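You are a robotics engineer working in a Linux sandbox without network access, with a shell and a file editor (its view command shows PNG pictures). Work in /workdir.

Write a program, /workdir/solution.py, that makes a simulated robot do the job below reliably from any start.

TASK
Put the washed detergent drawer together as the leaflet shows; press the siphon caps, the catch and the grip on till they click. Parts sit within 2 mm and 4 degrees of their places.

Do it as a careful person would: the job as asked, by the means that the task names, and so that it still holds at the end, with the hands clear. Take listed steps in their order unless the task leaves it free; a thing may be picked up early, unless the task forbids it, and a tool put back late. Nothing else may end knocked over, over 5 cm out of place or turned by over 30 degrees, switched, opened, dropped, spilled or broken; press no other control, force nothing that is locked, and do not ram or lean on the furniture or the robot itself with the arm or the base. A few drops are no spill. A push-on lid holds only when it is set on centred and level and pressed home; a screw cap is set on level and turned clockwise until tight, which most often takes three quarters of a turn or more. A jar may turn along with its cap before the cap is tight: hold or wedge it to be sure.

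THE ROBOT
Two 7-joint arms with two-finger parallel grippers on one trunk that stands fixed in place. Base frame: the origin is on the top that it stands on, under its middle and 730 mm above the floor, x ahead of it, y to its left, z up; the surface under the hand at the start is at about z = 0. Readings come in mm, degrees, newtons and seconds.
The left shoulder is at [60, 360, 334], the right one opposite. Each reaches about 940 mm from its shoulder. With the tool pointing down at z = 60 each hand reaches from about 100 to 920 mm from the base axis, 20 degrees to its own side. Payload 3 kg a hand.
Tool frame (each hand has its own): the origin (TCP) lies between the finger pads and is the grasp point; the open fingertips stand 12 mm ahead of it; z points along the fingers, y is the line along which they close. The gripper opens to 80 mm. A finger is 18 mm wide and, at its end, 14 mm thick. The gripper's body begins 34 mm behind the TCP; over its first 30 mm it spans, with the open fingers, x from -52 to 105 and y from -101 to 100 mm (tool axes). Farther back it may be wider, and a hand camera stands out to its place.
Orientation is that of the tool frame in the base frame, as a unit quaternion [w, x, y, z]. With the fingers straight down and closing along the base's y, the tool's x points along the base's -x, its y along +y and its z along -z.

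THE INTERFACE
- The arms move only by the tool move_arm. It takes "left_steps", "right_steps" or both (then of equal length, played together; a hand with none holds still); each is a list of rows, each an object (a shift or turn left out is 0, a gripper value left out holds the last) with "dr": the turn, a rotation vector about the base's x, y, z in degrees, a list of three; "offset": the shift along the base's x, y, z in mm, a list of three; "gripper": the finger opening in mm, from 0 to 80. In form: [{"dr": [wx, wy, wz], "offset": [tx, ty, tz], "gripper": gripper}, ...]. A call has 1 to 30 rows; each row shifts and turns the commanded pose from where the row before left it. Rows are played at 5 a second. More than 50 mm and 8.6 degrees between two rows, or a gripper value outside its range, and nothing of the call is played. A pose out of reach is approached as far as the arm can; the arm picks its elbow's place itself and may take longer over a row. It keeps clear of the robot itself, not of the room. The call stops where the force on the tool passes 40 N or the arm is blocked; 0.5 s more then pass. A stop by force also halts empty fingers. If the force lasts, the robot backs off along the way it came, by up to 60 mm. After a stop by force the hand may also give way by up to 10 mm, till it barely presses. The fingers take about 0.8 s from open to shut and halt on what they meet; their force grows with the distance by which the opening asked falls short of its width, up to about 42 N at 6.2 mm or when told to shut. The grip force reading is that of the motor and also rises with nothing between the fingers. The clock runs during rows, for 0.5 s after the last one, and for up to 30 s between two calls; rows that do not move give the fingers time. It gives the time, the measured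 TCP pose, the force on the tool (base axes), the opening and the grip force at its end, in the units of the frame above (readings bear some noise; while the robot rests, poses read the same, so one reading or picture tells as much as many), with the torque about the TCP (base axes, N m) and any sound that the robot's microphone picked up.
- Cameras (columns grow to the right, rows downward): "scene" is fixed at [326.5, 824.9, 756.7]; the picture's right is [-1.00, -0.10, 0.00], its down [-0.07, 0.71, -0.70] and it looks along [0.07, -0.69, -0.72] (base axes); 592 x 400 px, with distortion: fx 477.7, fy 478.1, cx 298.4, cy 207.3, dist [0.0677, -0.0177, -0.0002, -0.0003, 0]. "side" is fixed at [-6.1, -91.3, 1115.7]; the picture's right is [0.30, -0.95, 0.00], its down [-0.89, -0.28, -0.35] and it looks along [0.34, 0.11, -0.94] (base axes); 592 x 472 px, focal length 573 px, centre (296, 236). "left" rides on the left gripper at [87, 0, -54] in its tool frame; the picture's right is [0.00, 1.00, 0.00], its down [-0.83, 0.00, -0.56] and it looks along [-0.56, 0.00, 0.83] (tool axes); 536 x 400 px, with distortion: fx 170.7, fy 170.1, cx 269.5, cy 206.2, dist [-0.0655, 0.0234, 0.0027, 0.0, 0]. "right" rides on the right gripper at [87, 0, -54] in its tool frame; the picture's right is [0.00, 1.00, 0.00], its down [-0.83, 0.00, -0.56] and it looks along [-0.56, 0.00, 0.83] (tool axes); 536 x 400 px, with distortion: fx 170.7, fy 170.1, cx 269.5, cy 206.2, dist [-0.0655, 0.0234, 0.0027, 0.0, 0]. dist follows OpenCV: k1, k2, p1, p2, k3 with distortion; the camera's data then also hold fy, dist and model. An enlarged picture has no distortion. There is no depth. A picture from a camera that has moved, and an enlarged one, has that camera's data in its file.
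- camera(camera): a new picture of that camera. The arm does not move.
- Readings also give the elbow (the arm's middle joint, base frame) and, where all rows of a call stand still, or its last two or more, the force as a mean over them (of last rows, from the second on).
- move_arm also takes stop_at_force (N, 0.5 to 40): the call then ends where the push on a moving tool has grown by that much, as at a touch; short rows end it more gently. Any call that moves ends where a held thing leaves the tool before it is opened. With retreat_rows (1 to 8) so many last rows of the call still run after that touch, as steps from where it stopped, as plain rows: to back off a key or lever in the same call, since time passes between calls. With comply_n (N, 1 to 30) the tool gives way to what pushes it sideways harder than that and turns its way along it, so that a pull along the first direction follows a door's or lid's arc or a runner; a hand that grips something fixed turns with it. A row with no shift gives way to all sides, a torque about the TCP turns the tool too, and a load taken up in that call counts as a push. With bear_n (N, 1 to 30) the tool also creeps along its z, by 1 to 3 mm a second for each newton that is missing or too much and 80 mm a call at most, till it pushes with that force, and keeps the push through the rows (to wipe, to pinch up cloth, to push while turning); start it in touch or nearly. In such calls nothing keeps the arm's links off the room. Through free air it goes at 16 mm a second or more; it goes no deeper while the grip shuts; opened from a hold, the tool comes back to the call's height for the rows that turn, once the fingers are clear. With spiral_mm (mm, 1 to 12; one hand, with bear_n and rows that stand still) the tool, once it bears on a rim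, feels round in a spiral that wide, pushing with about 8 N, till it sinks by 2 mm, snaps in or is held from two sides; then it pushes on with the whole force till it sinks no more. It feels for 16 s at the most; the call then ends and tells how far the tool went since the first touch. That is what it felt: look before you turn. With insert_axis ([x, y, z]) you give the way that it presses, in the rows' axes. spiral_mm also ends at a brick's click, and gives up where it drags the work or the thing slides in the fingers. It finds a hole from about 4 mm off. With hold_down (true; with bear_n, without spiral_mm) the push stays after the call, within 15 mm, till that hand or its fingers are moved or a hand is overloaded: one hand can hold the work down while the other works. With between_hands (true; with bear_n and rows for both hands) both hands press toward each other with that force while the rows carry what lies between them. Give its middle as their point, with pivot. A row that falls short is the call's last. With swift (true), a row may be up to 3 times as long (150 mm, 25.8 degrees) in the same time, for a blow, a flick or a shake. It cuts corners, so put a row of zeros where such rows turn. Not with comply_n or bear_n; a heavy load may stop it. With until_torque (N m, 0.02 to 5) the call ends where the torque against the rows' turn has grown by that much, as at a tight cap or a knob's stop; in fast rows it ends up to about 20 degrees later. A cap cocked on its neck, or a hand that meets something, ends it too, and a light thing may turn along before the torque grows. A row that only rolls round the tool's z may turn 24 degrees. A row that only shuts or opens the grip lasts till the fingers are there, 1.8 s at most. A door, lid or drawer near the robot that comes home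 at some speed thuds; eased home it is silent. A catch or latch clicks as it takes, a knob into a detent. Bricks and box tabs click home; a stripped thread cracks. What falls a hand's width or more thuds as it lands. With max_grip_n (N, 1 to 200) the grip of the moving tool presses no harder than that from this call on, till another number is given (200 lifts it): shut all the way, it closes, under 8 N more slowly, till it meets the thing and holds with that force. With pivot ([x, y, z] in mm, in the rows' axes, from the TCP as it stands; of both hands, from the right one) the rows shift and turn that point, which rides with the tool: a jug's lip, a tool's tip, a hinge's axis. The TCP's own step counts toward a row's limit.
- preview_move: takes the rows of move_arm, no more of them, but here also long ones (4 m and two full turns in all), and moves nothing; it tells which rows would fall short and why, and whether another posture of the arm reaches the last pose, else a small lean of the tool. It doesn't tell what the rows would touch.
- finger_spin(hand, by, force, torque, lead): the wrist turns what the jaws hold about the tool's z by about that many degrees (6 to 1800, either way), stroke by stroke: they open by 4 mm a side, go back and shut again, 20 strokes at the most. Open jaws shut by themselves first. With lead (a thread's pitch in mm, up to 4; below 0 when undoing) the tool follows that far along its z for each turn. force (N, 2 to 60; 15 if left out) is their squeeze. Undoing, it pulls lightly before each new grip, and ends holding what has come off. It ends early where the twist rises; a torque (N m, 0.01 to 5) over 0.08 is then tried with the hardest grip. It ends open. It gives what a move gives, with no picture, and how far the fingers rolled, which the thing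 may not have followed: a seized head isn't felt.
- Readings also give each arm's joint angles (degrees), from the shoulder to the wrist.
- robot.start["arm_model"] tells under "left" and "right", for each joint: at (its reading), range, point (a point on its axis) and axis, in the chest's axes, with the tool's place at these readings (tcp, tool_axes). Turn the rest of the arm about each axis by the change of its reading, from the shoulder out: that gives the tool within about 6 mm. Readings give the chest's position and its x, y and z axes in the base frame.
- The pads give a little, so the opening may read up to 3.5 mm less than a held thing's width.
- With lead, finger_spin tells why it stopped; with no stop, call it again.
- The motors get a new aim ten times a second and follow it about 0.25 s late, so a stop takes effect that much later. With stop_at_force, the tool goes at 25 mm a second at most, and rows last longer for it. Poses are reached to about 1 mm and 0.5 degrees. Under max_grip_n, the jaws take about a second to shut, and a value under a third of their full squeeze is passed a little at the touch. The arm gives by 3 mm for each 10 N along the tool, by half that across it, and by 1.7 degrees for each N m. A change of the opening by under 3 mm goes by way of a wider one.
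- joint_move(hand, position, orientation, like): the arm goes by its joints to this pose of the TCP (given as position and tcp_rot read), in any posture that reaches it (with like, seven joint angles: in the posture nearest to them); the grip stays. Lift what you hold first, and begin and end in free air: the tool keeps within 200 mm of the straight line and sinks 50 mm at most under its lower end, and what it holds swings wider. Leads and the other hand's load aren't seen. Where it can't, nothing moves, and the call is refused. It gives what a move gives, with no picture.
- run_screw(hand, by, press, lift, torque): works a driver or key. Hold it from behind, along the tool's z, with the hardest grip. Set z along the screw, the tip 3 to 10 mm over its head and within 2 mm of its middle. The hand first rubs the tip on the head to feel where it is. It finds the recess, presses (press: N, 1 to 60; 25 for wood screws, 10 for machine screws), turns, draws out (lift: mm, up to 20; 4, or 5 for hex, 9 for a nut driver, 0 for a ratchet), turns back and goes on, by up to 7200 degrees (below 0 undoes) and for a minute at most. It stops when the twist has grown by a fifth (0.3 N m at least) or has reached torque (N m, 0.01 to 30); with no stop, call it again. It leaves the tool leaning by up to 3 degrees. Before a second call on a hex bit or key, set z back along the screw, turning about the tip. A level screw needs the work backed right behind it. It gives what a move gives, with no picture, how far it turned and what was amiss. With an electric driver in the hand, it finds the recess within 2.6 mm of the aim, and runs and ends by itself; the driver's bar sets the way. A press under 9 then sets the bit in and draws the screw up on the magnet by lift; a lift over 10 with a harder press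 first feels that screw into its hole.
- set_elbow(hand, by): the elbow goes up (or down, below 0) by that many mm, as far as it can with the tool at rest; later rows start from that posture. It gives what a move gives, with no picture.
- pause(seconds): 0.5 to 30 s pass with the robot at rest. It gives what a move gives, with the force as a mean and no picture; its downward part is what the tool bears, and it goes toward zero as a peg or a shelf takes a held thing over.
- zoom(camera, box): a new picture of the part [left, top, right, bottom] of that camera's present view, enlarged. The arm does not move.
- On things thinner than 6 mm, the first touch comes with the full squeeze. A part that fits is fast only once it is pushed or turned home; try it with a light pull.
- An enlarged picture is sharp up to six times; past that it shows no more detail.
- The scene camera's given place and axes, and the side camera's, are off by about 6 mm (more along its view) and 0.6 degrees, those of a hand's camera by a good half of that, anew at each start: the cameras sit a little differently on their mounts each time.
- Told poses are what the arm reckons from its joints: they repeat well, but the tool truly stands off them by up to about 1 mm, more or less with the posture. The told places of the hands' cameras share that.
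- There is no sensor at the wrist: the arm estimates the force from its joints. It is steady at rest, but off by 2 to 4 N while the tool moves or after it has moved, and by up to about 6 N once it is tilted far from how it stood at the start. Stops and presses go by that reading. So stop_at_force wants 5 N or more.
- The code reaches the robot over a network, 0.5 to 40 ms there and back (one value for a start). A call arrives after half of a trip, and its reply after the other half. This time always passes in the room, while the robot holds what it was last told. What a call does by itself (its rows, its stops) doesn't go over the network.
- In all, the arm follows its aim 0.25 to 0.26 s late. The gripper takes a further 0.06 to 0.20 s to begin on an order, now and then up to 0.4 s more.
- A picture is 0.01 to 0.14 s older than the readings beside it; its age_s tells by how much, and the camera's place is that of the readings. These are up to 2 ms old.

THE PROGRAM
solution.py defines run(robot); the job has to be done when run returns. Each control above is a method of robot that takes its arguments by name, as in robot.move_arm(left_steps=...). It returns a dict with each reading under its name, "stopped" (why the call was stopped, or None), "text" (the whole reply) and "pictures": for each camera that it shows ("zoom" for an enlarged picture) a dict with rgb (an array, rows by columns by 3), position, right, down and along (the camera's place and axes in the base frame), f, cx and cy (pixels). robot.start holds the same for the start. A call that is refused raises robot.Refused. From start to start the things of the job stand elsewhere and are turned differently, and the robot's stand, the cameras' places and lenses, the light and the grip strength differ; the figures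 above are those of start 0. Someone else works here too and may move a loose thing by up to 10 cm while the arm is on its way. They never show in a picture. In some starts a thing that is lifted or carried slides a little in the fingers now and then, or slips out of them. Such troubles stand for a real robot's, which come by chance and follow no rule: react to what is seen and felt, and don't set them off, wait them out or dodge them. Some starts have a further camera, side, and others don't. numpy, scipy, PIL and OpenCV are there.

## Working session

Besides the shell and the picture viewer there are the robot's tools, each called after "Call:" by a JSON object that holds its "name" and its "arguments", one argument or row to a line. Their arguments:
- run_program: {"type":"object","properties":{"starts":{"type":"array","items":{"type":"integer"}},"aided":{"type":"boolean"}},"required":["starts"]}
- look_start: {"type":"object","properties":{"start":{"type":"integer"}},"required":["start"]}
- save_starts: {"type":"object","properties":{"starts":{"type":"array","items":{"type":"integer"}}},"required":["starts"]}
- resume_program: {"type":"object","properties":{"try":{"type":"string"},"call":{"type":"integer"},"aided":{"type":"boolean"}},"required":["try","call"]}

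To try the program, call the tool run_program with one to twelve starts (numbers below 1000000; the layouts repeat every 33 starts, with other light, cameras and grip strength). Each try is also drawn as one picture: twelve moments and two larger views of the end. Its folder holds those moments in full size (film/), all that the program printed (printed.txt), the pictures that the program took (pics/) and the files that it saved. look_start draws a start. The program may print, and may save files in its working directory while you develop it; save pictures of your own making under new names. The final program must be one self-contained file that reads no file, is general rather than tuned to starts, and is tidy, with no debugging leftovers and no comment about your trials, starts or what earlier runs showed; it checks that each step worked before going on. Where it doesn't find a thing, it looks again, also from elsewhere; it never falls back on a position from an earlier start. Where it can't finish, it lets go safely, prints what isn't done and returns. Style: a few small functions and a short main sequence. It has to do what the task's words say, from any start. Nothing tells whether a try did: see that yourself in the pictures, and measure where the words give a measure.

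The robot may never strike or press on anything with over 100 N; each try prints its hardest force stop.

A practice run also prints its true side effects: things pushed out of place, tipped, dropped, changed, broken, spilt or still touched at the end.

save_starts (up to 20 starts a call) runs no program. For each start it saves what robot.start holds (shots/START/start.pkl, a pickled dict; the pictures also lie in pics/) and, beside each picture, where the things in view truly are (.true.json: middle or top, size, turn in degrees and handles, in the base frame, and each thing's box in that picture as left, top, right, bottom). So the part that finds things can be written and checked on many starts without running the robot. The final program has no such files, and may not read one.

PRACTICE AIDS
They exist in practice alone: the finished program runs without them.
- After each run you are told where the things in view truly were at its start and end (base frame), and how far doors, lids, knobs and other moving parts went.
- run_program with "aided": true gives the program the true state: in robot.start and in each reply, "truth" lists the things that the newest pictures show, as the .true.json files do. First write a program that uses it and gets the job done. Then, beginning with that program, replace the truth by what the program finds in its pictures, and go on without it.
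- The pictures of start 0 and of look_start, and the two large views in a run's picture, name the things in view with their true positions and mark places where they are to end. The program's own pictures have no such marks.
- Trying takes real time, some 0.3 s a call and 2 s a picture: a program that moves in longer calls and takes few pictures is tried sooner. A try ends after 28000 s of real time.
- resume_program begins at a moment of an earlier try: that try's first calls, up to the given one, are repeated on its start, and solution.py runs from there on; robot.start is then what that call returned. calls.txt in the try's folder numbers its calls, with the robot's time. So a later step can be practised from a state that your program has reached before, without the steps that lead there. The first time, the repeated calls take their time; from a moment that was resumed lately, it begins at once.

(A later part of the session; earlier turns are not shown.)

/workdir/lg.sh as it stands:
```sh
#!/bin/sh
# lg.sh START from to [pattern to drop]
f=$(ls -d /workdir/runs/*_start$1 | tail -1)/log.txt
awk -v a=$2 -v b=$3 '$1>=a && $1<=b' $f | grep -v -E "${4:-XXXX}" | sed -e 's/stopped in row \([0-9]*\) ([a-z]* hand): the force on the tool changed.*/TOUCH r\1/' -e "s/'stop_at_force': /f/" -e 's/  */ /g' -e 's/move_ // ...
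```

Call:
{"name": "run_program", "arguments": {
  "starts": [1007,1009,1012,1015,1018,1020,1024,1025,1027,1030,1031,1034]
}}

```text
start 1007: the program ran to its end; ended at 1068 s after 454 calls; force stops 0; side effects: none; picture: runs/021_start1007/film.png
truly, at the start (base frame, mm): detergent drawer body middle [315.0, 26.0, 28.0], turned 3.0 degrees; long divider middle [273.0, 198.0, 32.0], turned -173.0 degrees; short divider middle [348.0, 275.0, 29.0], turned -90.0 degrees; liquid gate middle [288.0, 275.0, 37.0], turned -90.0 degrees; filling cover middle [320.0, -366.0, 11.0], turned -91.0 degrees; front panel middle [599.0, -323.0, 41.0], turned -90.0 degrees; siphon cap middle [216.0, -258.0, 20.0], turned -156.0 degrees; siphon cap middle [421.0, -247.0, 20.0], turned 85.0 degrees; pull grip middle [145.0, -180.0, 8.0], turned -94.0 degrees; release catch middle [170.0, -354.0, 15.0], turned 113.0 degrees; leaflet middle [655.0, 4.0, 133.0], turned -89.0 degrees
truly, at the end (base frame, mm): detergent drawer body middle [317.0, 27.0, 28.0], turned 3.0 degrees; long divider middle [303.0, 29.0, 30.0], turned 3.0 degrees; short divider middle [301.0, 62.0, 27.0], turned -87.0 degrees; liquid gate middle [355.0, -4.0, 35.0], turned -88.0 degrees; filling cover middle [302.0, 62.0, 62.0], turned 3.0 degrees; front panel middle [177.0, 21.0, 42.0], turned 3.0 degrees; siphon cap middle [242.0, 61.0, 27.0], turned -72.0 degrees; siphon cap middle [362.0, 66.0, 27.0], turned 160.0 degrees; pull grip middle [169.0, 21.0, 84.0], turned 3.0 degrees; release catch middle [440.0, 33.0, 45.0], turned 2.0 degrees
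real 2515 cpu 496

start 1009: the program ran to its end; ended at 831 s after 380 calls; force stops 0; side effects: none; picture: runs/021_start1009/film.png
truly, at the start (base frame, mm): detergent drawer body middle [152.0, 74.0, 28.0], turned 94.0 degrees; long divider middle [453.0, 232.0, 14.0], turned -56.0 degrees; short divider middle [348.0, 225.0, 29.0], turned -90.0 degrees; liquid gate middle [288.0, 225.0, 37.0], turned -90.0 degrees; filling cover middle [329.0, -593.0, 11.0], turned -94.0 degrees; front panel middle [461.0, -521.0, 41.0], turned 12.0 degrees; siphon cap middle [275.0, -413.0, 20.0], turned -80.0 degrees; siphon cap middle [278.0, -125.0, 20.0], turned 4.0 degrees; pull grip middle [314.0, -302.0, 8.0], turned 5.0 degrees; release catch middle [317.0, -190.0, 15.0], turned 162.0 degrees; leaflet middle [578.0, -153.0, 133.0], turned -81.0 degrees
truly, at the end (base frame, mm): detergent drawer body middle [172.0, 76.0, 28.0], turned 94.0 degrees; long divider middle [170.0, 63.0, 30.0], turned 94.0 degrees; short divider middle [137.0, 60.0, 27.0], turned -176.0 degrees; liquid gate middle [203.0, 115.0, 35.0], turned 4.0 degrees; filling cover middle [137.0, 60.0, 62.0], turned 94.0 degrees; front panel middle [182.0, -64.0, 42.0], turned 94.0 degrees; siphon cap middle [140.0, 0.0, 27.0], turned -110.0 degrees; siphon cap middle [132.0, 120.0, 27.0], turned 73.0 degrees; pull grip middle [182.0, -72.0, 84.0], turned 94.0 degrees; release catch middle [164.0, 199.0, 45.0], turned 94.0 degrees
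137 the left arm has no clear way
137 the left arm has no clear way
real 2196 cpu 375

start 1012: the program ran to its end; ended at 729 s after 347 calls; force stops 0; side effects: none; picture: runs/021_start1012/film.png
truly, at the start (base frame, mm): detergent drawer body middle [251.0, -21.0, 28.0], turned 61.0 degrees; long divider middle [454.0, 296.0, 8.0], turned 65.0 degrees; short divider middle [348.0, 225.0, 29.0], turned -90.0 degrees; liquid gate middle [288.0, 225.0, 37.0], turned -90.0 degrees; filling cover middle [198.0, -584.0, 11.0], turned -48.0 degrees; front panel middle [344.0, -319.0, 41.0], turned 24.0 degrees; siphon cap middle [270.0, -434.0, 20.0], turned 73.0 degrees; siphon cap middle [459.0, -202.0, 20.0], turned -157.0 degrees; pull grip middle [433.0, -519.0, 8.0], turned -43.0 degrees; release catch middle [538.0, -403.0, 15.0], turned -131.0 degrees; leaflet middle [652.0, -114.0, 133.0], turned -90.0 degrees
truly, at the end (base frame, mm): detergent drawer body middle [254.0, -19.0, 28.0], turned 61.0 degrees; long divider middle [245.0, -30.0, 30.0], turned 61.0 degrees; short divider middle [215.0, -14.0, 27.0], turned -29.0 degrees; liquid gate middle [300.0, -3.0, 35.0], turned -30.0 degrees; filling cover middle [215.0, -14.0, 62.0], turned 61.0 degrees; front panel middle [185.0, -142.0, 42.0], turned 61.0 degrees; siphon cap middle [185.0, -66.0, 27.0], turned -18.0 degrees; siphon cap middle [244.0, 39.0, 27.0], turned -158.0 degrees; pull grip middle [181.0, -149.0, 84.0], turned 61.0 degrees; release catch middle [314.0, 88.0, 45.0], turned 60.0 degrees
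real 2000 cpu 314

start 1015: the program ran to its end; ended at 1225 s after 556 calls; force stops 0; side effects: none; picture: runs/021_start1015/film.png
truly, at the start (base frame, mm): detergent drawer body middle [227.0, -62.0, 28.0], turned -19.0 degrees; long divider middle [491.0, 333.0, 29.0], turned 174.0 degrees; short divider middle [348.0, 325.0, 29.0], turned -90.0 degrees; liquid gate middle [288.0, 325.0, 37.0], turned -90.0 degrees; filling cover middle [351.0, -369.0, 11.0], turned -91.0 degrees; front panel middle [483.0, -399.0, 41.0], turned -71.0 degrees; siphon cap middle [264.0, -274.0, 20.0], turned 96.0 degrees; siphon cap middle [195.0, -225.0, 20.0], turned 60.0 degrees; pull grip middle [438.0, 38.0, 8.0], turned 155.0 degrees; release catch middle [210.0, -436.0, 15.0], turned -71.0 degrees; leaflet middle [612.0, -21.0, 133.0], turned -85.0 degrees
truly, at the end (base frame, mm): detergent drawer body middle [535.0, -366.0, 28.0], turned -2.0 degrees; long divider middle [520.0, -363.0, 30.0], turned -1.0 degrees; short divider middle [521.0, -330.0, 27.0], turned -92.0 degrees; liquid gate middle [570.0, -400.0, 35.0], turned -91.0 degrees; filling cover middle [521.0, -330.0, 62.0], turned 179.0 degrees; front panel middle [394.0, -362.0, 42.0], turned -2.0 degrees; siphon cap middle [462.0, -327.0, 27.0], turned 156.0 degrees; siphon cap middle [582.0, -331.0, 27.0], turned 113.0 degrees; pull grip middle [386.0, -362.0, 84.0], turned -1.0 degrees; release catch middle [658.0, -370.0, 45.0], turned -1.0 degrees
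316 the front panel did not go home
330 the front panel did not go home
344 the front panel did not go home
403 the left arm met something
real 2731 cpu 484

start 1018: the program ran to its end; ended at 762 s after 373 calls; force stops 0; side effects: none; picture: runs/021_start1018/film.png
truly, at the start (base frame, mm): detergent drawer body middle [249.0, 74.0, 28.0], turned 157.0 degrees; long divider middle [484.0, 413.0, 7.0], turned -115.0 degrees; short divider middle [348.0, 375.0, 29.0], turned -90.0 degrees; liquid gate middle [288.0, 375.0, 37.0], turned -90.0 degrees; filling cover middle [389.0, -342.0, 11.0], turned -57.0 degrees; front panel middle [549.0, -302.0, 41.0], turned 4.0 degrees; siphon cap middle [131.0, -233.0, 20.0], turned -80.0 degrees; siphon cap middle [454.0, -104.0, 20.0], turned -117.0 degrees; pull grip middle [384.0, -171.0, 8.0], turned 109.0 degrees; release catch middle [265.0, -299.0, 15.0], turned -12.0 degrees; leaflet middle [639.0, 25.0, 133.0], turned -93.0 degrees
truly, at the end (base frame, mm): detergent drawer body middle [251.0, 75.0, 28.0], turned 157.0 degrees; long divider middle [263.0, 67.0, 30.0], turned 157.0 degrees; short divider middle [250.0, 36.0, 27.0], turned -113.0 degrees; liquid gate middle [231.0, 119.0, 35.0], turned -113.0 degrees; filling cover middle [250.0, 37.0, 62.0], turned -23.0 degrees; front panel middle [381.0, 21.0, 42.0], turned 157.0 degrees; siphon cap middle [305.0, 12.0, 27.0], turned 100.0 degrees; siphon cap middle [194.0, 59.0, 27.0], turned -90.0 degrees; pull grip middle [388.0, 18.0, 84.0], turned 157.0 degrees; release catch middle [138.0, 123.0, 45.0], turned 157.0 degrees
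317 the pull grip is not where it was
real 1964 cpu 305

start 1020: the program ran to its end; ended at 759 s after 373 calls; force stops 0; side effects: none; picture: runs/021_start1020/film.png
truly, at the start (base frame, mm): detergent drawer body middle [298.0, 266.0, 28.0], turned 166.0 degrees; long divider middle [153.0, 509.0, 26.0], turned 95.0 degrees; short divider middle [348.0, 525.0, 29.0], turned -90.0 degrees; liquid gate middle [288.0, 525.0, 37.0], turned -90.0 degrees; filling cover middle [381.0, 42.0, 11.0], turned 1.0 degrees; front panel middle [366.0, -142.0, 41.0], turned 120.0 degrees; siphon cap middle [205.0, -233.0, 20.0], turned -109.0 degrees; siphon cap middle [663.0, 21.0, 20.0], turned 43.0 degrees; pull grip middle [206.0, 72.0, 8.0], turned 173.0 degrees; release catch middle [221.0, -94.0, 15.0], turned -172.0 degrees; leaflet middle [613.0, 329.0, 133.0], turned -97.0 degrees
truly, at the end (base frame, mm): detergent drawer body middle [315.0, 253.0, 28.0], turned 166.0 degrees; long divider middle [328.0, 247.0, 30.0], turned 166.0 degrees; short divider middle [320.0, 214.0, 27.0], turned 76.0 degrees; liquid gate middle [288.0, 293.0, 35.0], turned -104.0 degrees; filling cover middle [320.0, 215.0, 62.0], turned -14.0 degrees; front panel middle [452.0, 219.0, 42.0], turned 166.0 degrees; siphon cap middle [378.0, 199.0, 27.0], turned -103.0 degrees; siphon cap middle [261.0, 228.0, 27.0], turned 84.0 degrees; pull grip middle [460.0, 218.0, 84.0], turned 166.0 degrees; release catch middle [195.0, 282.0, 45.0], turned 166.0 degrees
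real 1885 cpu 280

start 1024: the program ran to its end; ended at 667 s after 336 calls; force stops 0; side effects: none; picture: runs/021_start1024/film.png
truly, at the start (base frame, mm): detergent drawer body middle [295.0, 150.0, 28.0], turned -179.0 degrees; long divider middle [424.0, 363.0, 32.0], turned -63.0 degrees; short divider middle [348.0, 425.0, 29.0], turned -90.0 degrees; liquid gate middle [288.0, 425.0, 37.0], turned -90.0 degrees; filling cover middle [305.0, -371.0, 11.0], turned 164.0 degrees; front panel middle [553.0, -256.0, 41.0], turned -83.0 degrees; siphon cap middle [483.0, -150.0, 20.0], turned 167.0 degrees; siphon cap middle [247.0, -31.0, 20.0], turned 152.0 degrees; pull grip middle [424.0, -39.0, 8.0], turned 172.0 degrees; release catch middle [266.0, 26.0, 15.0], turned -3.0 degrees; leaflet middle [634.0, 92.0, 133.0], turned -89.0 degrees
truly, at the end (base frame, mm): detergent drawer body middle [293.0, 149.0, 28.0], turned -180.0 degrees; long divider middle [307.0, 147.0, 30.0], turned -180.0 degrees; short divider middle [307.0, 113.0, 27.0], turned -89.0 degrees; liquid gate middle [256.0, 182.0, 35.0], turned -90.0 degrees; filling cover middle [307.0, 114.0, 62.0], turned -180.0 degrees; front panel middle [434.0, 150.0, 43.0], turned -180.0 degrees; siphon cap middle [367.0, 113.0, 27.0], turned 113.0 degrees; siphon cap middle [247.0, 112.0, 27.0], turned 137.0 degrees; pull grip middle [441.0, 150.0, 84.0], turned -180.0 degrees; release catch middle [170.0, 149.0, 45.0], turned -179.0 degrees
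real 1764 cpu 258

start 1025: the program ran to its end; ended at 697 s after 279 calls; force stops 0; side effects: none; picture: runs/021_start1025/film.png
truly, at the start (base frame, mm): detergent drawer body middle [163.0, 55.0, 28.0], turned -100.0 degrees; long divider middle [463.0, 134.0, 26.0], turned 87.0 degrees; short divider middle [348.0, 225.0, 29.0], turned -90.0 degrees; liquid gate middle [288.0, 225.0, 37.0], turned -90.0 degrees; filling cover middle [211.0, -560.0, 11.0], turned 10.0 degrees; front panel middle [413.0, -106.0, 41.0], turned -179.0 degrees; siphon cap middle [284.0, -202.0, 20.0], turned 133.0 degrees; siphon cap middle [176.0, -178.0, 20.0], turned 77.0 degrees; pull grip middle [417.0, -264.0, 8.0], turned 72.0 degrees; release catch middle [495.0, -484.0, 15.0], turned 24.0 degrees; leaflet middle [629.0, 6.0, 133.0], turned -80.0 degrees
truly, at the end (base frame, mm): detergent drawer body middle [164.0, 55.0, 28.0], turned -100.0 degrees; long divider middle [169.0, 69.0, 30.0], turned -100.0 degrees; short divider middle [202.0, 63.0, 27.0], turned -11.0 degrees; liquid gate middle [125.0, 27.0, 35.0], turned 170.0 degrees; filling cover middle [211.0, -560.0, 11.0], turned 10.0 degrees; front panel middle [413.0, -106.0, 41.0], turned -179.0 degrees; siphon cap middle [231.0, -264.0, 11.0], turned 122.0 degrees; siphon cap middle [176.0, -178.0, 20.0], turned 77.0 degrees; pull grip middle [417.0, -264.0, 8.0], turned 72.0 degrees; release catch middle [495.0, -484.0, 15.0], turned 24.0 degrees
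63 the long divider slipped out of the fingers
217 the blue siphon cap is not where it was
244 the blue siphon cap slipped out of the fingers
267 no hand gets at the blue siphon cap or its seat
269 no hand gets at the blue siphon cap or its seat
271 no hand gets at the blue siphon cap or its seat
Stopped: no hand gets at the blue siphon cap or its seat. Not fitted: blue siphon cap, green siphon cap, filling cover, release catch, front panel, pull grip
real 1998 cpu 376

start 1027: the program ran to its end; ended at 912 s after 438 calls; force stops 0; side effects: none; picture: runs/021_start1027/film.png
truly, at the start (base frame, mm): detergent drawer body middle [229.0, 136.0, 28.0], turned -68.0 degrees; long divider middle [410.0, 457.0, 6.0], turned 92.0 degrees; short divider middle [298.0, 425.0, 29.0], turned -90.0 degrees; liquid gate middle [238.0, 425.0, 37.0], turned -90.0 degrees; filling cover middle [275.0, -183.0, 11.0], turned -93.0 degrees; front panel middle [442.0, -115.0, 41.0], turned -93.0 degrees; siphon cap middle [633.0, -113.0, 20.0], turned -7.0 degrees; siphon cap middle [152.0, -114.0, 20.0], turned -29.0 degrees; pull grip middle [122.0, -220.0, 8.0], turned 172.0 degrees; release catch middle [456.0, -186.0, 15.0], turned 93.0 degrees; leaflet middle [542.0, 156.0, 133.0], turned -99.0 degrees
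truly, at the end (base frame, mm): detergent drawer body middle [229.0, 139.0, 28.0], turned -67.0 degrees; long divider middle [226.0, 153.0, 30.0], turned -67.0 degrees; short divider middle [256.0, 166.0, 27.0], turned 23.0 degrees; liquid gate middle [211.0, 94.0, 35.0], turned -158.0 degrees; filling cover middle [256.0, 166.0, 62.0], turned -67.0 degrees; front panel middle [175.0, 270.0, 42.0], turned -67.0 degrees; siphon cap middle [234.0, 222.0, 27.0], turned 70.0 degrees; siphon cap middle [280.0, 111.0, 27.0], turned 2.0 degrees; pull grip middle [172.0, 278.0, 84.0], turned -68.0 degrees; release catch middle [276.0, 26.0, 45.0], turned -67.0 degrees
real 2157 cpu 354

start 1030: the program ran to its end; ended at 710 s after 366 calls; force stops 0; side effects: none; picture: runs/021_start1030/film.png
truly, at the start (base frame, mm): detergent drawer body middle [244.0, 117.0, 28.0], turned 59.0 degrees; long divider middle [408.0, 375.0, 32.0], turned -90.0 degrees; short divider middle [348.0, 375.0, 29.0], turned -90.0 degrees; liquid gate middle [288.0, 375.0, 37.0], turned -90.0 degrees; filling cover middle [262.0, -410.0, 11.0], turned -69.0 degrees; front panel middle [590.0, -294.0, 41.0], turned 173.0 degrees; siphon cap middle [290.0, -91.0, 20.0], turned -7.0 degrees; siphon cap middle [499.0, -251.0, 20.0], turned 154.0 degrees; pull grip middle [362.0, -134.0, 8.0], turned 150.0 degrees; release catch middle [154.0, -118.0, 15.0], turned -110.0 degrees; leaflet middle [620.0, 195.0, 133.0], turned -97.0 degrees
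truly, at the end (base frame, mm): detergent drawer body middle [245.0, 118.0, 28.0], turned 58.0 degrees; long divider middle [235.0, 108.0, 30.0], turned 58.0 degrees; short divider middle [207.0, 125.0, 27.0], turned -32.0 degrees; liquid gate middle [292.0, 132.0, 35.0], turned -31.0 degrees; filling cover middle [207.0, 125.0, 62.0], turned 58.0 degrees; front panel middle [171.0, -2.0, 42.0], turned 58.0 degrees; siphon cap middle [175.0, 75.0, 27.0], turned 37.0 degrees; siphon cap middle [238.0, 177.0, 27.0], turned -54.0 degrees; pull grip middle [167.0, -9.0, 84.0], turned 59.0 degrees; release catch middle [310.0, 223.0, 45.0], turned 58.0 degrees
real 1796 cpu 256

start 1031: the program ran to its end; ended at 905 s after 455 calls; force stops 1, the hardest at 40 N; side effects: none; picture: runs/021_start1031/film.png
truly, at the start (base frame, mm): detergent drawer body middle [391.0, 55.0, 28.0], turned -76.0 degrees; long divider middle [189.0, 318.0, 26.0], turned 63.0 degrees; short divider middle [348.0, 425.0, 29.0], turned -90.0 degrees; liquid gate middle [288.0, 425.0, 37.0], turned -90.0 degrees; filling cover middle [189.0, -12.0, 11.0], turned -114.0 degrees; front panel middle [478.0, -225.0, 41.0], turned -168.0 degrees; siphon cap middle [285.0, -226.0, 20.0], turned 117.0 degrees; siphon cap middle [214.0, 179.0, 20.0], turned 160.0 degrees; pull grip middle [158.0, -205.0, 8.0], turned 8.0 degrees; release catch middle [319.0, -133.0, 15.0], turned 92.0 degrees; leaflet middle [661.0, 88.0, 133.0], turned -90.0 degrees
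truly, at the end (base frame, mm): detergent drawer body middle [388.0, 54.0, 28.0], turned -79.0 degrees; long divider middle [389.0, 68.0, 30.0], turned -78.0 degrees; short divider middle [421.0, 75.0, 27.0], turned 12.0 degrees; liquid gate middle [364.0, 12.0, 35.0], turned 11.0 degrees; filling cover middle [421.0, 74.0, 62.0], turned 101.0 degrees; front panel middle [361.0, 192.0, 42.0], turned -79.0 degrees; siphon cap middle [410.0, 134.0, 27.0], turned 168.0 degrees; siphon cap middle [434.0, 16.0, 27.0], turned 125.0 degrees; pull grip middle [359.0, 200.0, 84.0], turned -79.0 degrees; release catch middle [413.0, -67.0, 45.0], turned -79.0 degrees
360 the pull grip did not go home
386 the pull grip did not go home
416 the pull grip did not go home
real 2065 cpu 288

start 1034: the program ran to its end; ended at 813 s after 399 calls; force stops 0; side effects: none; picture: runs/021_start1034/film.png
truly, at the start (base frame, mm): detergent drawer body middle [341.0, -32.0, 28.0], turned -88.0 degrees; long divider middle [207.0, 190.0, 7.0], turned -167.0 degrees; short divider middle [298.0, 325.0, 29.0], turned -90.0 degrees; liquid gate middle [238.0, 325.0, 37.0], turned -90.0 degrees; filling cover middle [247.0, -432.0, 11.0], turned -90.0 degrees; front panel middle [440.0, -306.0, 41.0], turned -179.0 degrees; siphon cap middle [154.0, -119.0, 20.0], turned 161.0 degrees; siphon cap middle [173.0, -420.0, 20.0], turned -62.0 degrees; pull grip middle [544.0, -349.0, 8.0], turned 56.0 degrees; release catch middle [158.0, -61.0, 15.0], turned -1.0 degrees; leaflet middle [580.0, 114.0, 133.0], turned -84.0 degrees
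truly, at the end (base frame, mm): detergent drawer body middle [344.0, -34.0, 28.0], turned -88.0 degrees; long divider middle [346.0, -20.0, 30.0], turned -88.0 degrees; short divider middle [379.0, -19.0, 27.0], turned -178.0 degrees; liquid gate middle [312.0, -71.0, 35.0], turned -179.0 degrees; filling cover middle [379.0, -19.0, 62.0], turned 92.0 degrees; front panel middle [340.0, 107.0, 42.0], turned -88.0 degrees; siphon cap middle [378.0, 41.0, 27.0], turned -110.0 degrees; siphon cap middle [382.0, -79.0, 27.0], turned 151.0 degrees; pull grip middle [340.0, 115.0, 84.0], turned -89.0 degrees; release catch middle [347.0, -157.0, 45.0], turned -89.0 degrees
346 the fingers missed the pull grip
real 1971 cpu 297
```

```bash
cd /workdir; ./lg.sh 1015 290 450 'joint|   fit|next_move' 170 | head -150
```

```text
 294 640 < inspect front panel cpu 5 True
 294 640 > pick right
 297 650 grab r 1 [0 0 0] -> [538.1, -378.9, 135.4] F [-0.4, -0.5, -0.2] w 37.9 
 298 652 approach r 6 [ 1. 0.1 -29.7] {f12} -> [539.5, -379.4, 105.4] F [-0.5, -1.0, 0.1] w 37.9 
 299 653 approach r 4 [ -0.5 0.6 -17.7] {f12} -> [539.1, -378.5, 87.7] F [0.0, -0.4, 1.3] w 37.9 
 300 655 approach r 3 [ -0.1 -0.3 -12. ] {f12} -> [539.1, -378.4, 76.3] F [-0.7, -1.1, 0.7] w 37.9 
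 301 656 grab r 1 [0 0 0] -> [539.1, -378.5, 76.2] F [-0.3, -1.9, 0.9] w 21.4 
 302 657 pick r 4 [ 0. 0. 31.] -> [538.3, -378.5, 107.4] F [-0.1, -0.5, -2.4] w 21.4 
 302 658 < pick right cpu 0 
 302 658 > insert right
 304 662 > aim right
 306 662 < aim right cpu 3 
 307 662 approach r 4 [ 0.4 5.2 -14.3] {f12} -> [153.3, 56.8, 148.1] F [-0.6, -1.4, 0.5] w 21.4 
 308 666 approach r 2 [-0.1 -0. -9.2] {f12} -> [153.2, 56.5, 138.8] F [-0.4, -1.4, 0.9] w 21.4 
 309 667 approach r 2 [ 0. 0.3 -6.9] {f12} -> [153.2, 57.1, 133.3] F [0.5, -1.4, 3.9] w 21.4 
 309 668 > press_home right
 310 668 press_home r 28 [ 0. 0. -64.4] {f8} -> [153.0, 56.8, 102.0] F [-0.6, -0.7, 1.0] w 21.4 TOUCH r15
 311 672 feel_around r 29 [0. 0. 0.] {'bear_n': 6, 'insert_axis': [0, 0, -1]} -> [153.8, 56.3, 97.6] F [0.5, -2.4, 6.3] w 21.4 
 312 678 press_home r 15 [ 0. 0. -28.7] {f8} -> [153.8, 56.2, 96.6] F [-0.8, -0.5, 0.9] w 21.4 TOUCH r3
 313 679 feel_around r 29 [-0. -0. 0.] {'bear_n': 6, 'insert_axis': [0, 0, -1]} -> [154.2, 56.2, 95.0] F [-0.4, -1.4, 2.9] w 21.4 
 314 686 press_home r 14 [ 0. 0. -26.1] {f8} -> [153.7, 56.8, 94.5] F [-0.8, -1.0, -2.3] w 21.4 TOUCH r3
 315 687 feel_around r 29 [0. 0. 0.] {'bear_n': 6, 'insert_axis': [0, 0, -1]} -> [153.5, 56.3, 90.9] F [-0.6, -2.8, 2.1] w 21.4 
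 316 693 press_home r 12 [ 0. 0. -22.] {f8} -> [153.5, 56.6, 90.2] F [-0.8, 0.1, -1.7] w 21.4 TOUCH r3
 316 694 < FAILED press_home right : the front panel did not go home
 317 694 insert r 14 [ 0. 0. 69.7] -> [153.0, 56.7, 160.9] F [-0.3, 0.1, -2.0] w 21.4 
 317 698 < FAILED insert right : the front panel did not go home
 317 698 > insert right
 318 699 > aim right
 320 699 < aim right cpu 3 
 321 699 approach r 4 [ 6.4 4.5 -13.4] {f12} -> [158.7, 61.4, 146.4] F [-1.3, -0.5, -0.4] w 21.4 
 322 703 approach r 2 [ 0.2 0.3 -9.5] {f12} -> [158.7, 61.4, 136.2] F [-1.0, -0.9, -0.6] w 21.4 
 323 704 approach r 2 [ 0.2 0.3 -6.3] {f12} -> [159.1, 62.6, 131.1] F [1.2, -0.3, 3.6] w 21.4 
 323 705 > press_home right
 324 705 press_home r 28 [ 0. 0. -64.2] {f8} -> [159.1, 62.2, 108.5] F [-1.1, -0.6, 1.9] w 21.6 TOUCH r12
 325 708 feel_around r 29 [0. 0. 0.] {'bear_n': 6, 'insert_axis': [0, 0, -1]} -> [159.2, 61.9, 105.9] F [0.2, -1.2, 2.1] w 21.6 
 326 714 press_home r 20 [ 0. 0. -39.] {f8} -> [159.4, 62.5, 104.8] F [-1.0, 0.6, 2.1] w 21.6 TOUCH r4
 327 716 feel_around r 29 [-0. -0. 0.] {'bear_n': 6, 'insert_axis': [0, 0, -1]} -> [159.2, 61.8, 97.2] F [0.4, -1.9, 4.0] w 21.6 
 328 722 press_home r 16 [ 0. 0. -30.3] {f8} -> [159.1, 62.3, 97.0] F [-0.6, -1.4, 2.3] w 21.6 TOUCH r4
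 329 723 feel_around r 29 [-0. 0. 0.] {'bear_n': 6, 'insert_axis': [0, 0, -1]} -> [159.4, 61.7, 95.6] F [0.8, -2.1, 5.5] w 21.6 
 330 729 press_home r 15 [ 0. 0. -28.7] {f8} -> [159.1, 61.5, 95.7] F [-0.8, -1.5, 1.6] w 21.6 TOUCH r3
 330 730 < FAILED press_home right : the front panel did not go home
 331 730 insert r 13 [ 0. 0. 62.2] -> [159.2, 61.9, 158.9] F [-0.9, -0.6, -1.1] w 21.6 
 331 734 < FAILED insert right : the front panel did not go home
 331 734 > insert right
 332 735 > aim right
 334 735 < aim right cpu 3 
 335 735 approach r 6 [ -4.4 -16.8 -8.5] {f12} -> [153.9, 45.0, 149.7] F [0.3, -1.0, 0.7] w 21.6 
 336 740 approach r 2 [-0.4 0. -9.4] {f12} -> [154.1, 45.0, 140.2] F [-0.1, -1.1, 0.5] w 21.6 
 337 741 approach r 2 [-0.6 0. -6.9] {f12} -> [153.7, 44.7, 134.0] F [0.0, 0.4, 0.6] w 21.6 
 337 742 > press_home right
 338 742 press_home r 28 [ 0. 0. -63.7] {f8} -> [152.6, 45.6, 131.7] F [-0.4, 0.0, 0.3] w 21.6 TOUCH r3
 339 743 feel_around r 29 [-0. -0. 0.] {'bear_n': 6, 'insert_axis': [0, 0, -1]} -> [153.0, 44.8, 131.5] F [0.2, -1.2, 0.8] w 21.6 
 340 749 press_home r 28 [ 0. 0. -61.2] {f8} -> [153.1, 45.2, 131.5] F [0.7, -1.7, 0.4] w 21.6 TOUCH r3
 341 750 feel_around r 29 [0. 0. 0.] {'bear_n': 6, 'insert_axis': [0, 0, -1]} -> [153.1, 45.8, 131.8] F [0.9, -0.9, 3.8] w 21.6 
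 342 757 press_home r 28 [ 0. 0. -61.5] {f8} -> [152.6, 45.4, 132.0] F [-0.2, -0.5, 0.0] w 21.6 TOUCH r2
 343 758 feel_around r 29 [-0. 0. 0.] {'bear_n': 6, 'insert_axis': [0, 0, -1]} -> [153.7, 45.5, 126.3] F [0.6, -1.7, 2.3] w 21.6 
 344 764 press_home r 28 [ 0. 0. -56.] {f8} -> [153.5, 44.8, 107.7] F [0.2, -1.2, -2.1] w 21.6 TOUCH r11
 344 767 < FAILED press_home right : the front panel did not go home
 345 767 insert r 11 [ 0. 0. 53.6] -> [153.6, 45.5, 162.4] F [0.1, -1.1, -4.4] w 21.6 
 345 770 < FAILED insert right : the front panel did not go home
 345 770 > set_down right
 349 780 set_down r 20 [ 0.4 -0.2 -38.5] {f6} -> [389.5, -303.8, 81.8] F [-1.4, -1.6, 0.5] w 21.6 
 350 784 release r 1 [0 0 0] -> [389.5, -303.7, 81.8] F [-0.3, -0.7, 1.5] w 31.7 
 351 785 release r 6 [ 0. 0. 60.] -> [389.6, -304.0, 140.4] F [-0.2, -0.1, 0.3] w 80.0 
 351 788 < set_down right cpu 0 
 351 788 > inspect front panel
 359 803 < inspect front panel cpu 5 False
 359 803 > look_around
 377 837 < look_around cpu 2 
 377 837 > search front panel
 377 837 < search front panel cpu 14 [ 388.2 -359.8 2.2] yaw 178.4 tilt 0.0
 377 837 > inspect front panel
 385 868 < inspect front panel cpu 5 False
 385 868 > inspect front panel
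 392 885 < inspect front panel cpu 8 False
 392 885 > inspect front panel
 398 899 < inspect front panel cpu 5 False
 398 899 > inspect front panel
 403 919 DEVIATES [ 28.4 -58.3 36.4 81.8 40.8 75.2 67. ] [25.3, -53.1, 15.9, 71.9, 24.5, 88.9, 66.3]
 403 920 < FAILED inspect front panel : the left arm met something
 403 920 > survey
 424 947 < survey cpu 1 
 424 947 > search pull grip
 424 947 < search pull grip cpu 9 [400.4 9.8 -0.1] yaw -15.9 tilt 0.0
 424 947 > inspect drawer body
 432 972 < inspect drawer body cpu 9 False
 432 972 > look_around
 444 993 DEVIATES [ 70. 0.9 -5.9 143.6 -8.4 34.6 -97. ] [53.8, 0.9, 10.2, 143.6, -8.9, 34.6, -96.5]
 445 994 < look_around cpu 1 
 445 994 > search drawer body
 445 994 < search drawer body cpu 5 [ 565.1 -393.9 2.9] yaw 155.9 tilt 0.0
 445 994 > inspect drawer body
```

View /workdir/runs/021_start1015/film.png

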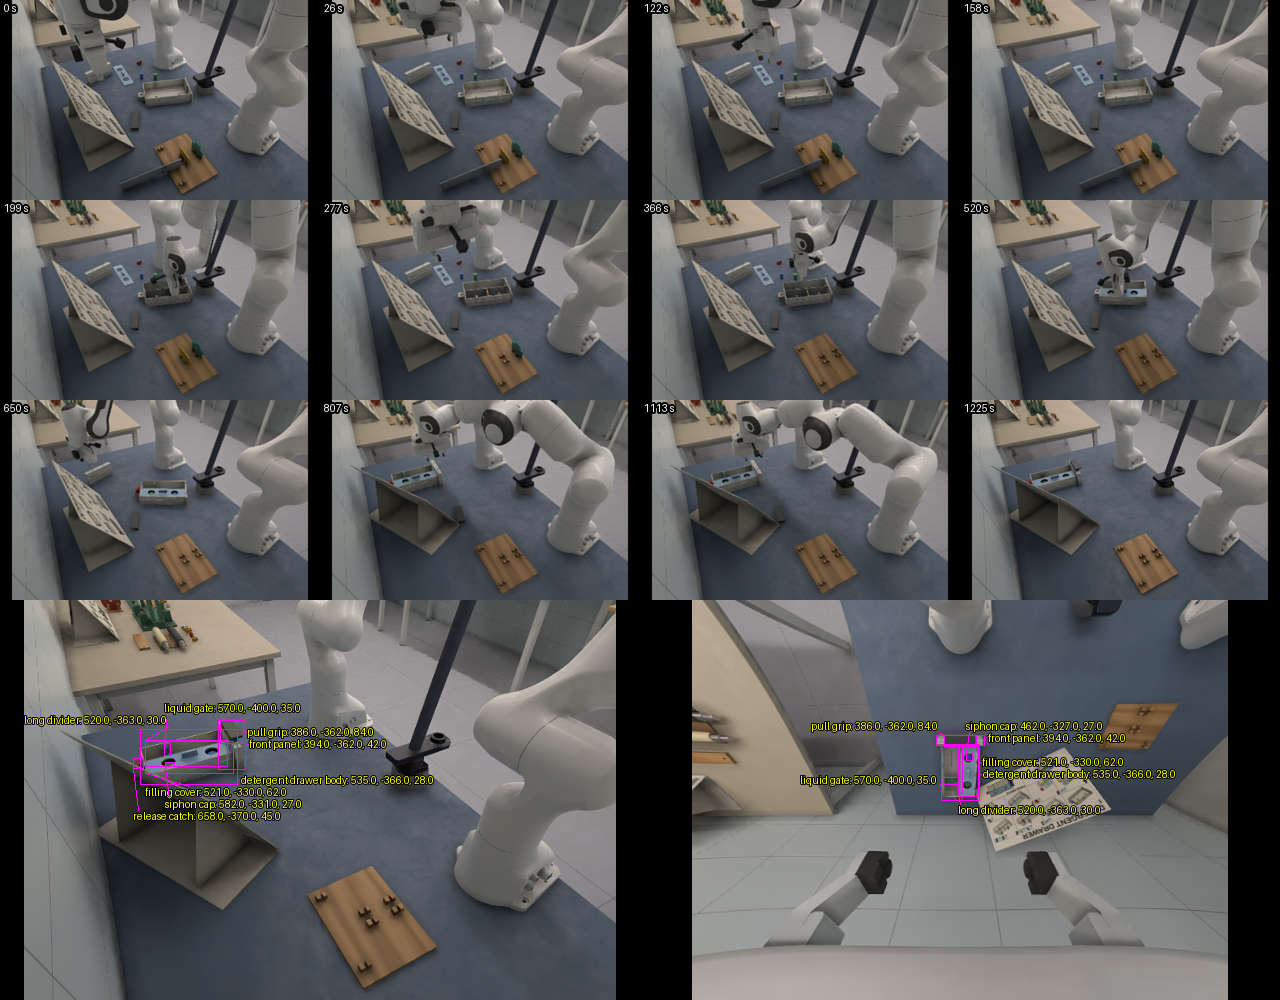

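```bash
cd /workdir && ./lg.sh 1015 292 349 'next_move|press_home|feel|approach' 200 | grep -E 'fit|joint' | tail -28
```

```text
 319 699 fit 317 view 66 front panel match 0.22 moved [ -1.3 -0.2 -10.1 -0. -0.1 -0. ] [108.2 -15.7 100.8] yaw -30.9 tilt 18.0
 320 699 fit 318 view 67 drawer body match 0.56 moved [ 1.8 1.4 -0. -0.1 0.3 -0.9] [230.4 -62.4 -0. ] yaw -31.4 tilt 0.3
 320 699 fit 319 view 66 front panel match 0.28 moved [ 2.2 4.6 -2.1 -1.2 0.9 -0.2] [121.6 5.4 85.2] yaw -30.9 tilt 1.5
 320 699 fit 320 view 66 front panel match 0.29 moved [ 2.3 4.7 7.8 -1.1 0.8 -0.2] [121.7 5.5 85.1] yaw -31.0 tilt 1.4
 320 699 fit 321 view 66 front panel match 0.22 moved [ 0.5 1.9 8.1 -3.5 1.9 0.5] [125.4 11.8 87. ] yaw -30.2 tilt 4.0
 320 699 fit 322 view 66 front panel match 0.31 moved [ 0.1 0.3 -2.2 2.5 -1.7 0.2] [114.7 -6.9 94.9] yaw -30.6 tilt 5.1
 320 699 fit 323 view 66 front panel match 0.29 moved [ 2.3 4.7 15.9 -1.1 0.8 -0.1] [121.7 5.5 85.1] yaw -30.9 tilt 1.4
 320 699 fit 324 view 66 front panel match 0.17 moved [-1.5 -3.4 5.5 -1.7 0.9 0.6] [131.1 19.1 76.2] yaw -30.1 tilt 16.1
 320 699 fit 325 view 66 front panel match 0.22 moved [-1.9 -0.8 -9.6 0.1 -0.4 -0.1] [107.5 -16.2 101.4] yaw -30.9 tilt 17.7
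 332 734 go r joint -> [157.9, 61.8, 157.8] F [0.0, -1.1, -0.8] w 21.6 
 333 735 fit 326 view 68 front panel match 0.21 moved [ 2.3 3.1 8. -5.9 3.6 -0.3] [124.1 6. 95.6] yaw -31.7 tilt 7.2
 333 735 fit 327 view 68 front panel match 0.12 moved [ 2.4 -1.1 7.4 -3.7 2.8 0.1] [124.2 1.9 85. ] yaw -31.2 tilt 5.0
 333 735 fit 328 view 68 front panel match 0.13 moved [ 0.9 2.3 3. -2.4 1.5 -0.6] [128.2 14.1 81.7] yaw -32.0 tilt 4.9
 333 735 fit 329 view 68 front panel match 0.33 moved [ 1. 1.8 1.9 -5.4 3. -0.2] [118. -3. 99.7] yaw -31.5 tilt 14.5
 333 735 fit 330 view 68 front panel match 0.12 moved [ 3.6 -0.2 10.5 -0.1 0.6 -0.2] [125.3 2.8 80.1] yaw -31.6 tilt 0.9
 333 735 fit 331 view 68 front panel match 0.10 moved [ 0.4 0.5 -3.7 1.4 -0.8 -0. ] [135.3 24.8 66. ] yaw -31.4 tilt 19.3
 333 735 fit 332 view 68 front panel match 0.29 moved [ 0.3 1.8 -9.6 3. -1.9 -0.4] [112.4 -10.9 102.7] yaw -31.7 tilt 14.8
 334 735 fit 333 view 69 drawer body match 0.37 moved [-0.6 -8.5 -1. -0.2 0.4 0.2] [229.8 -70.9 -1. ] yaw -31.2 tilt 0.4
 334 735 fit 334 view 68 front panel match 0.21 moved [ 2.2 3. 8. -5.9 3.6 -0.3] [124. 6.1 95.6] yaw -31.6 tilt 7.2
 334 735 fit 335 view 68 front panel match 0.11 moved [ 2.5 -1.8 4.2 -0.9 1.1 -0.1] [124.3 1.2 81.8] yaw -31.4 tilt 1.7
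 334 735 fit 336 view 68 front panel match 0.13 moved [ 1. 2.4 2.9 -2.2 1.3 -0.5] [128.4 14.4 81.6] yaw -31.9 tilt 5.1
 334 735 fit 337 view 68 front panel match 0.34 moved [ 0.9 1.6 1.8 -5.5 2.9 -0.2] [118. -3.1 99.7] yaw -31.5 tilt 14.5
 334 735 fit 338 view 68 front panel match 0.12 moved [ 3.6 0.1 10.2 -0.1 0.6 -0.3] [125.5 3.1 79.8] yaw -31.6 tilt 0.9
 334 735 fit 339 view 68 front panel match 0.10 moved [-0. 0.3 -3.5 1. -0.7 0. ] [135. 24.6 66.3] yaw -31.3 tilt 18.9
 334 735 fit 340 view 68 front panel match 0.29 moved [ 0.2 1.7 -9.6 3. -1.9 -0.4] [112.4 -10.8 102.7] yaw -31.7 tilt 14.8
 346 770 go r joint -> [318.7, -48.6, 165.1] F [-0.8, -0.1, -3.6] w 21.8 
 347 776 go r joint -> [390.6, -187.2, 149.7] F [-10.6, -0.3, 0.5] w 21.8 
 348 778 go r joint -> [389.5, -303.7, 119.5] F [-1.7, -1.3, 1.5] w 21.6 
```

```bash
cd /workdir && ./lg.sh 1015 292 307 'next_move|press_home|feel|approach' 200 | grep -E 'fit|joint' | tail -16; python3 rl.py 1015 3 0.8 v63 v64 v65 v66 v67 v68
```

```text
 304 660 go r joint -> [152.8, 51.6, 162.2] F [0.9, -0.3, -1.1] w 21.4 
 305 662 fit 296 view 64 front panel match 0.27 moved [ 0.8 0.4 -0.5 0.4 -0.3 -0.2] [121.8 0.8 86.7] yaw -30.8 tilt 0.6
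 305 662 fit 297 view 64 front panel match 0.26 moved [ 1.3 0.8 9.1 0.5 -0.2 0.6] [122.3 1.2 86.2] yaw -30.1 tilt 0.7
 305 662 fit 298 view 64 front panel match 0.24 moved [ 0.5 -1.3 4.9 1.1 -0.5 0.3] [127.1 8.5 84.5] yaw -30.4 tilt 9.2
 305 662 fit 299 view 64 front panel match 0.32 moved [ 2.3 1.8 -4.2 5.6 -3.2 0.1] [118.3 -6.4 92.1] yaw -30.5 tilt 1.6
 305 662 fit 300 view 64 front panel match 0.24 moved [ 1.6 0.8 16.7 0.6 -0.3 0.1] [122.6 1.1 85.8] yaw -30.5 tilt 0.8
 305 662 fit 301 view 64 front panel match 0.21 moved [ 1. -1.9 5.9 -2. 1.2 1. ] [135.2 21. 78.2] yaw -29.7 tilt 15.6
 305 662 fit 302 view 64 front panel match 0.22 moved [-2.5 -4. -6.6 2.8 -1.7 -0.8] [108.4 -21.1 102.8] yaw -31.4 tilt 14.7
 306 662 fit 303 view 65 drawer body match 0.64 moved [-2.1 0.7 0.2 0. 0.2 0.1] [228.5 -63.8 0.2] yaw -30.5 tilt 0.2
 306 662 fit 304 view 64 front panel match 0.25 moved [ 1.6 1. -1. 0.8 -0.3 0.1] [122.7 1.3 85.8] yaw -30.6 tilt 1.0
 306 662 fit 305 view 64 front panel match 0.27 moved [ 0.8 0.5 9.8 0.5 -0.3 -0.2] [121.8 0.8 86.6] yaw -30.8 tilt 0.7
 306 662 fit 306 view 64 front panel match 0.23 moved [ 0.5 -1.2 5.2 1.1 -0.5 0.3] [127.1 8.6 84.4] yaw -30.4 tilt 9.2
 306 662 fit 307 view 64 front panel match 0.31 moved [ 2.1 1.8 -3.8 5.6 -3.1 0.2] [118.2 -6.4 92.1] yaw -30.4 tilt 1.8
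 306 662 fit 308 view 64 front panel match 0.25 moved [ 1.4 1. 17.2 0.7 -0.3 0.5] [122.5 1.3 86.1] yaw -30.1 tilt 0.9
 306 662 fit 309 view 64 front panel match 0.17 moved [ 0.5 -2.9 5.5 1. -0.5 0.5] [134.8 20. 77.4] yaw -30.1 tilt 19.1
 306 662 fit 310 view 64 front panel match 0.28 moved [-1.4 -2.5 -7.3 5.4 -3.3 -0.8] [109.5 -19.7 101.8] yaw -31.4 tilt 11.7
```

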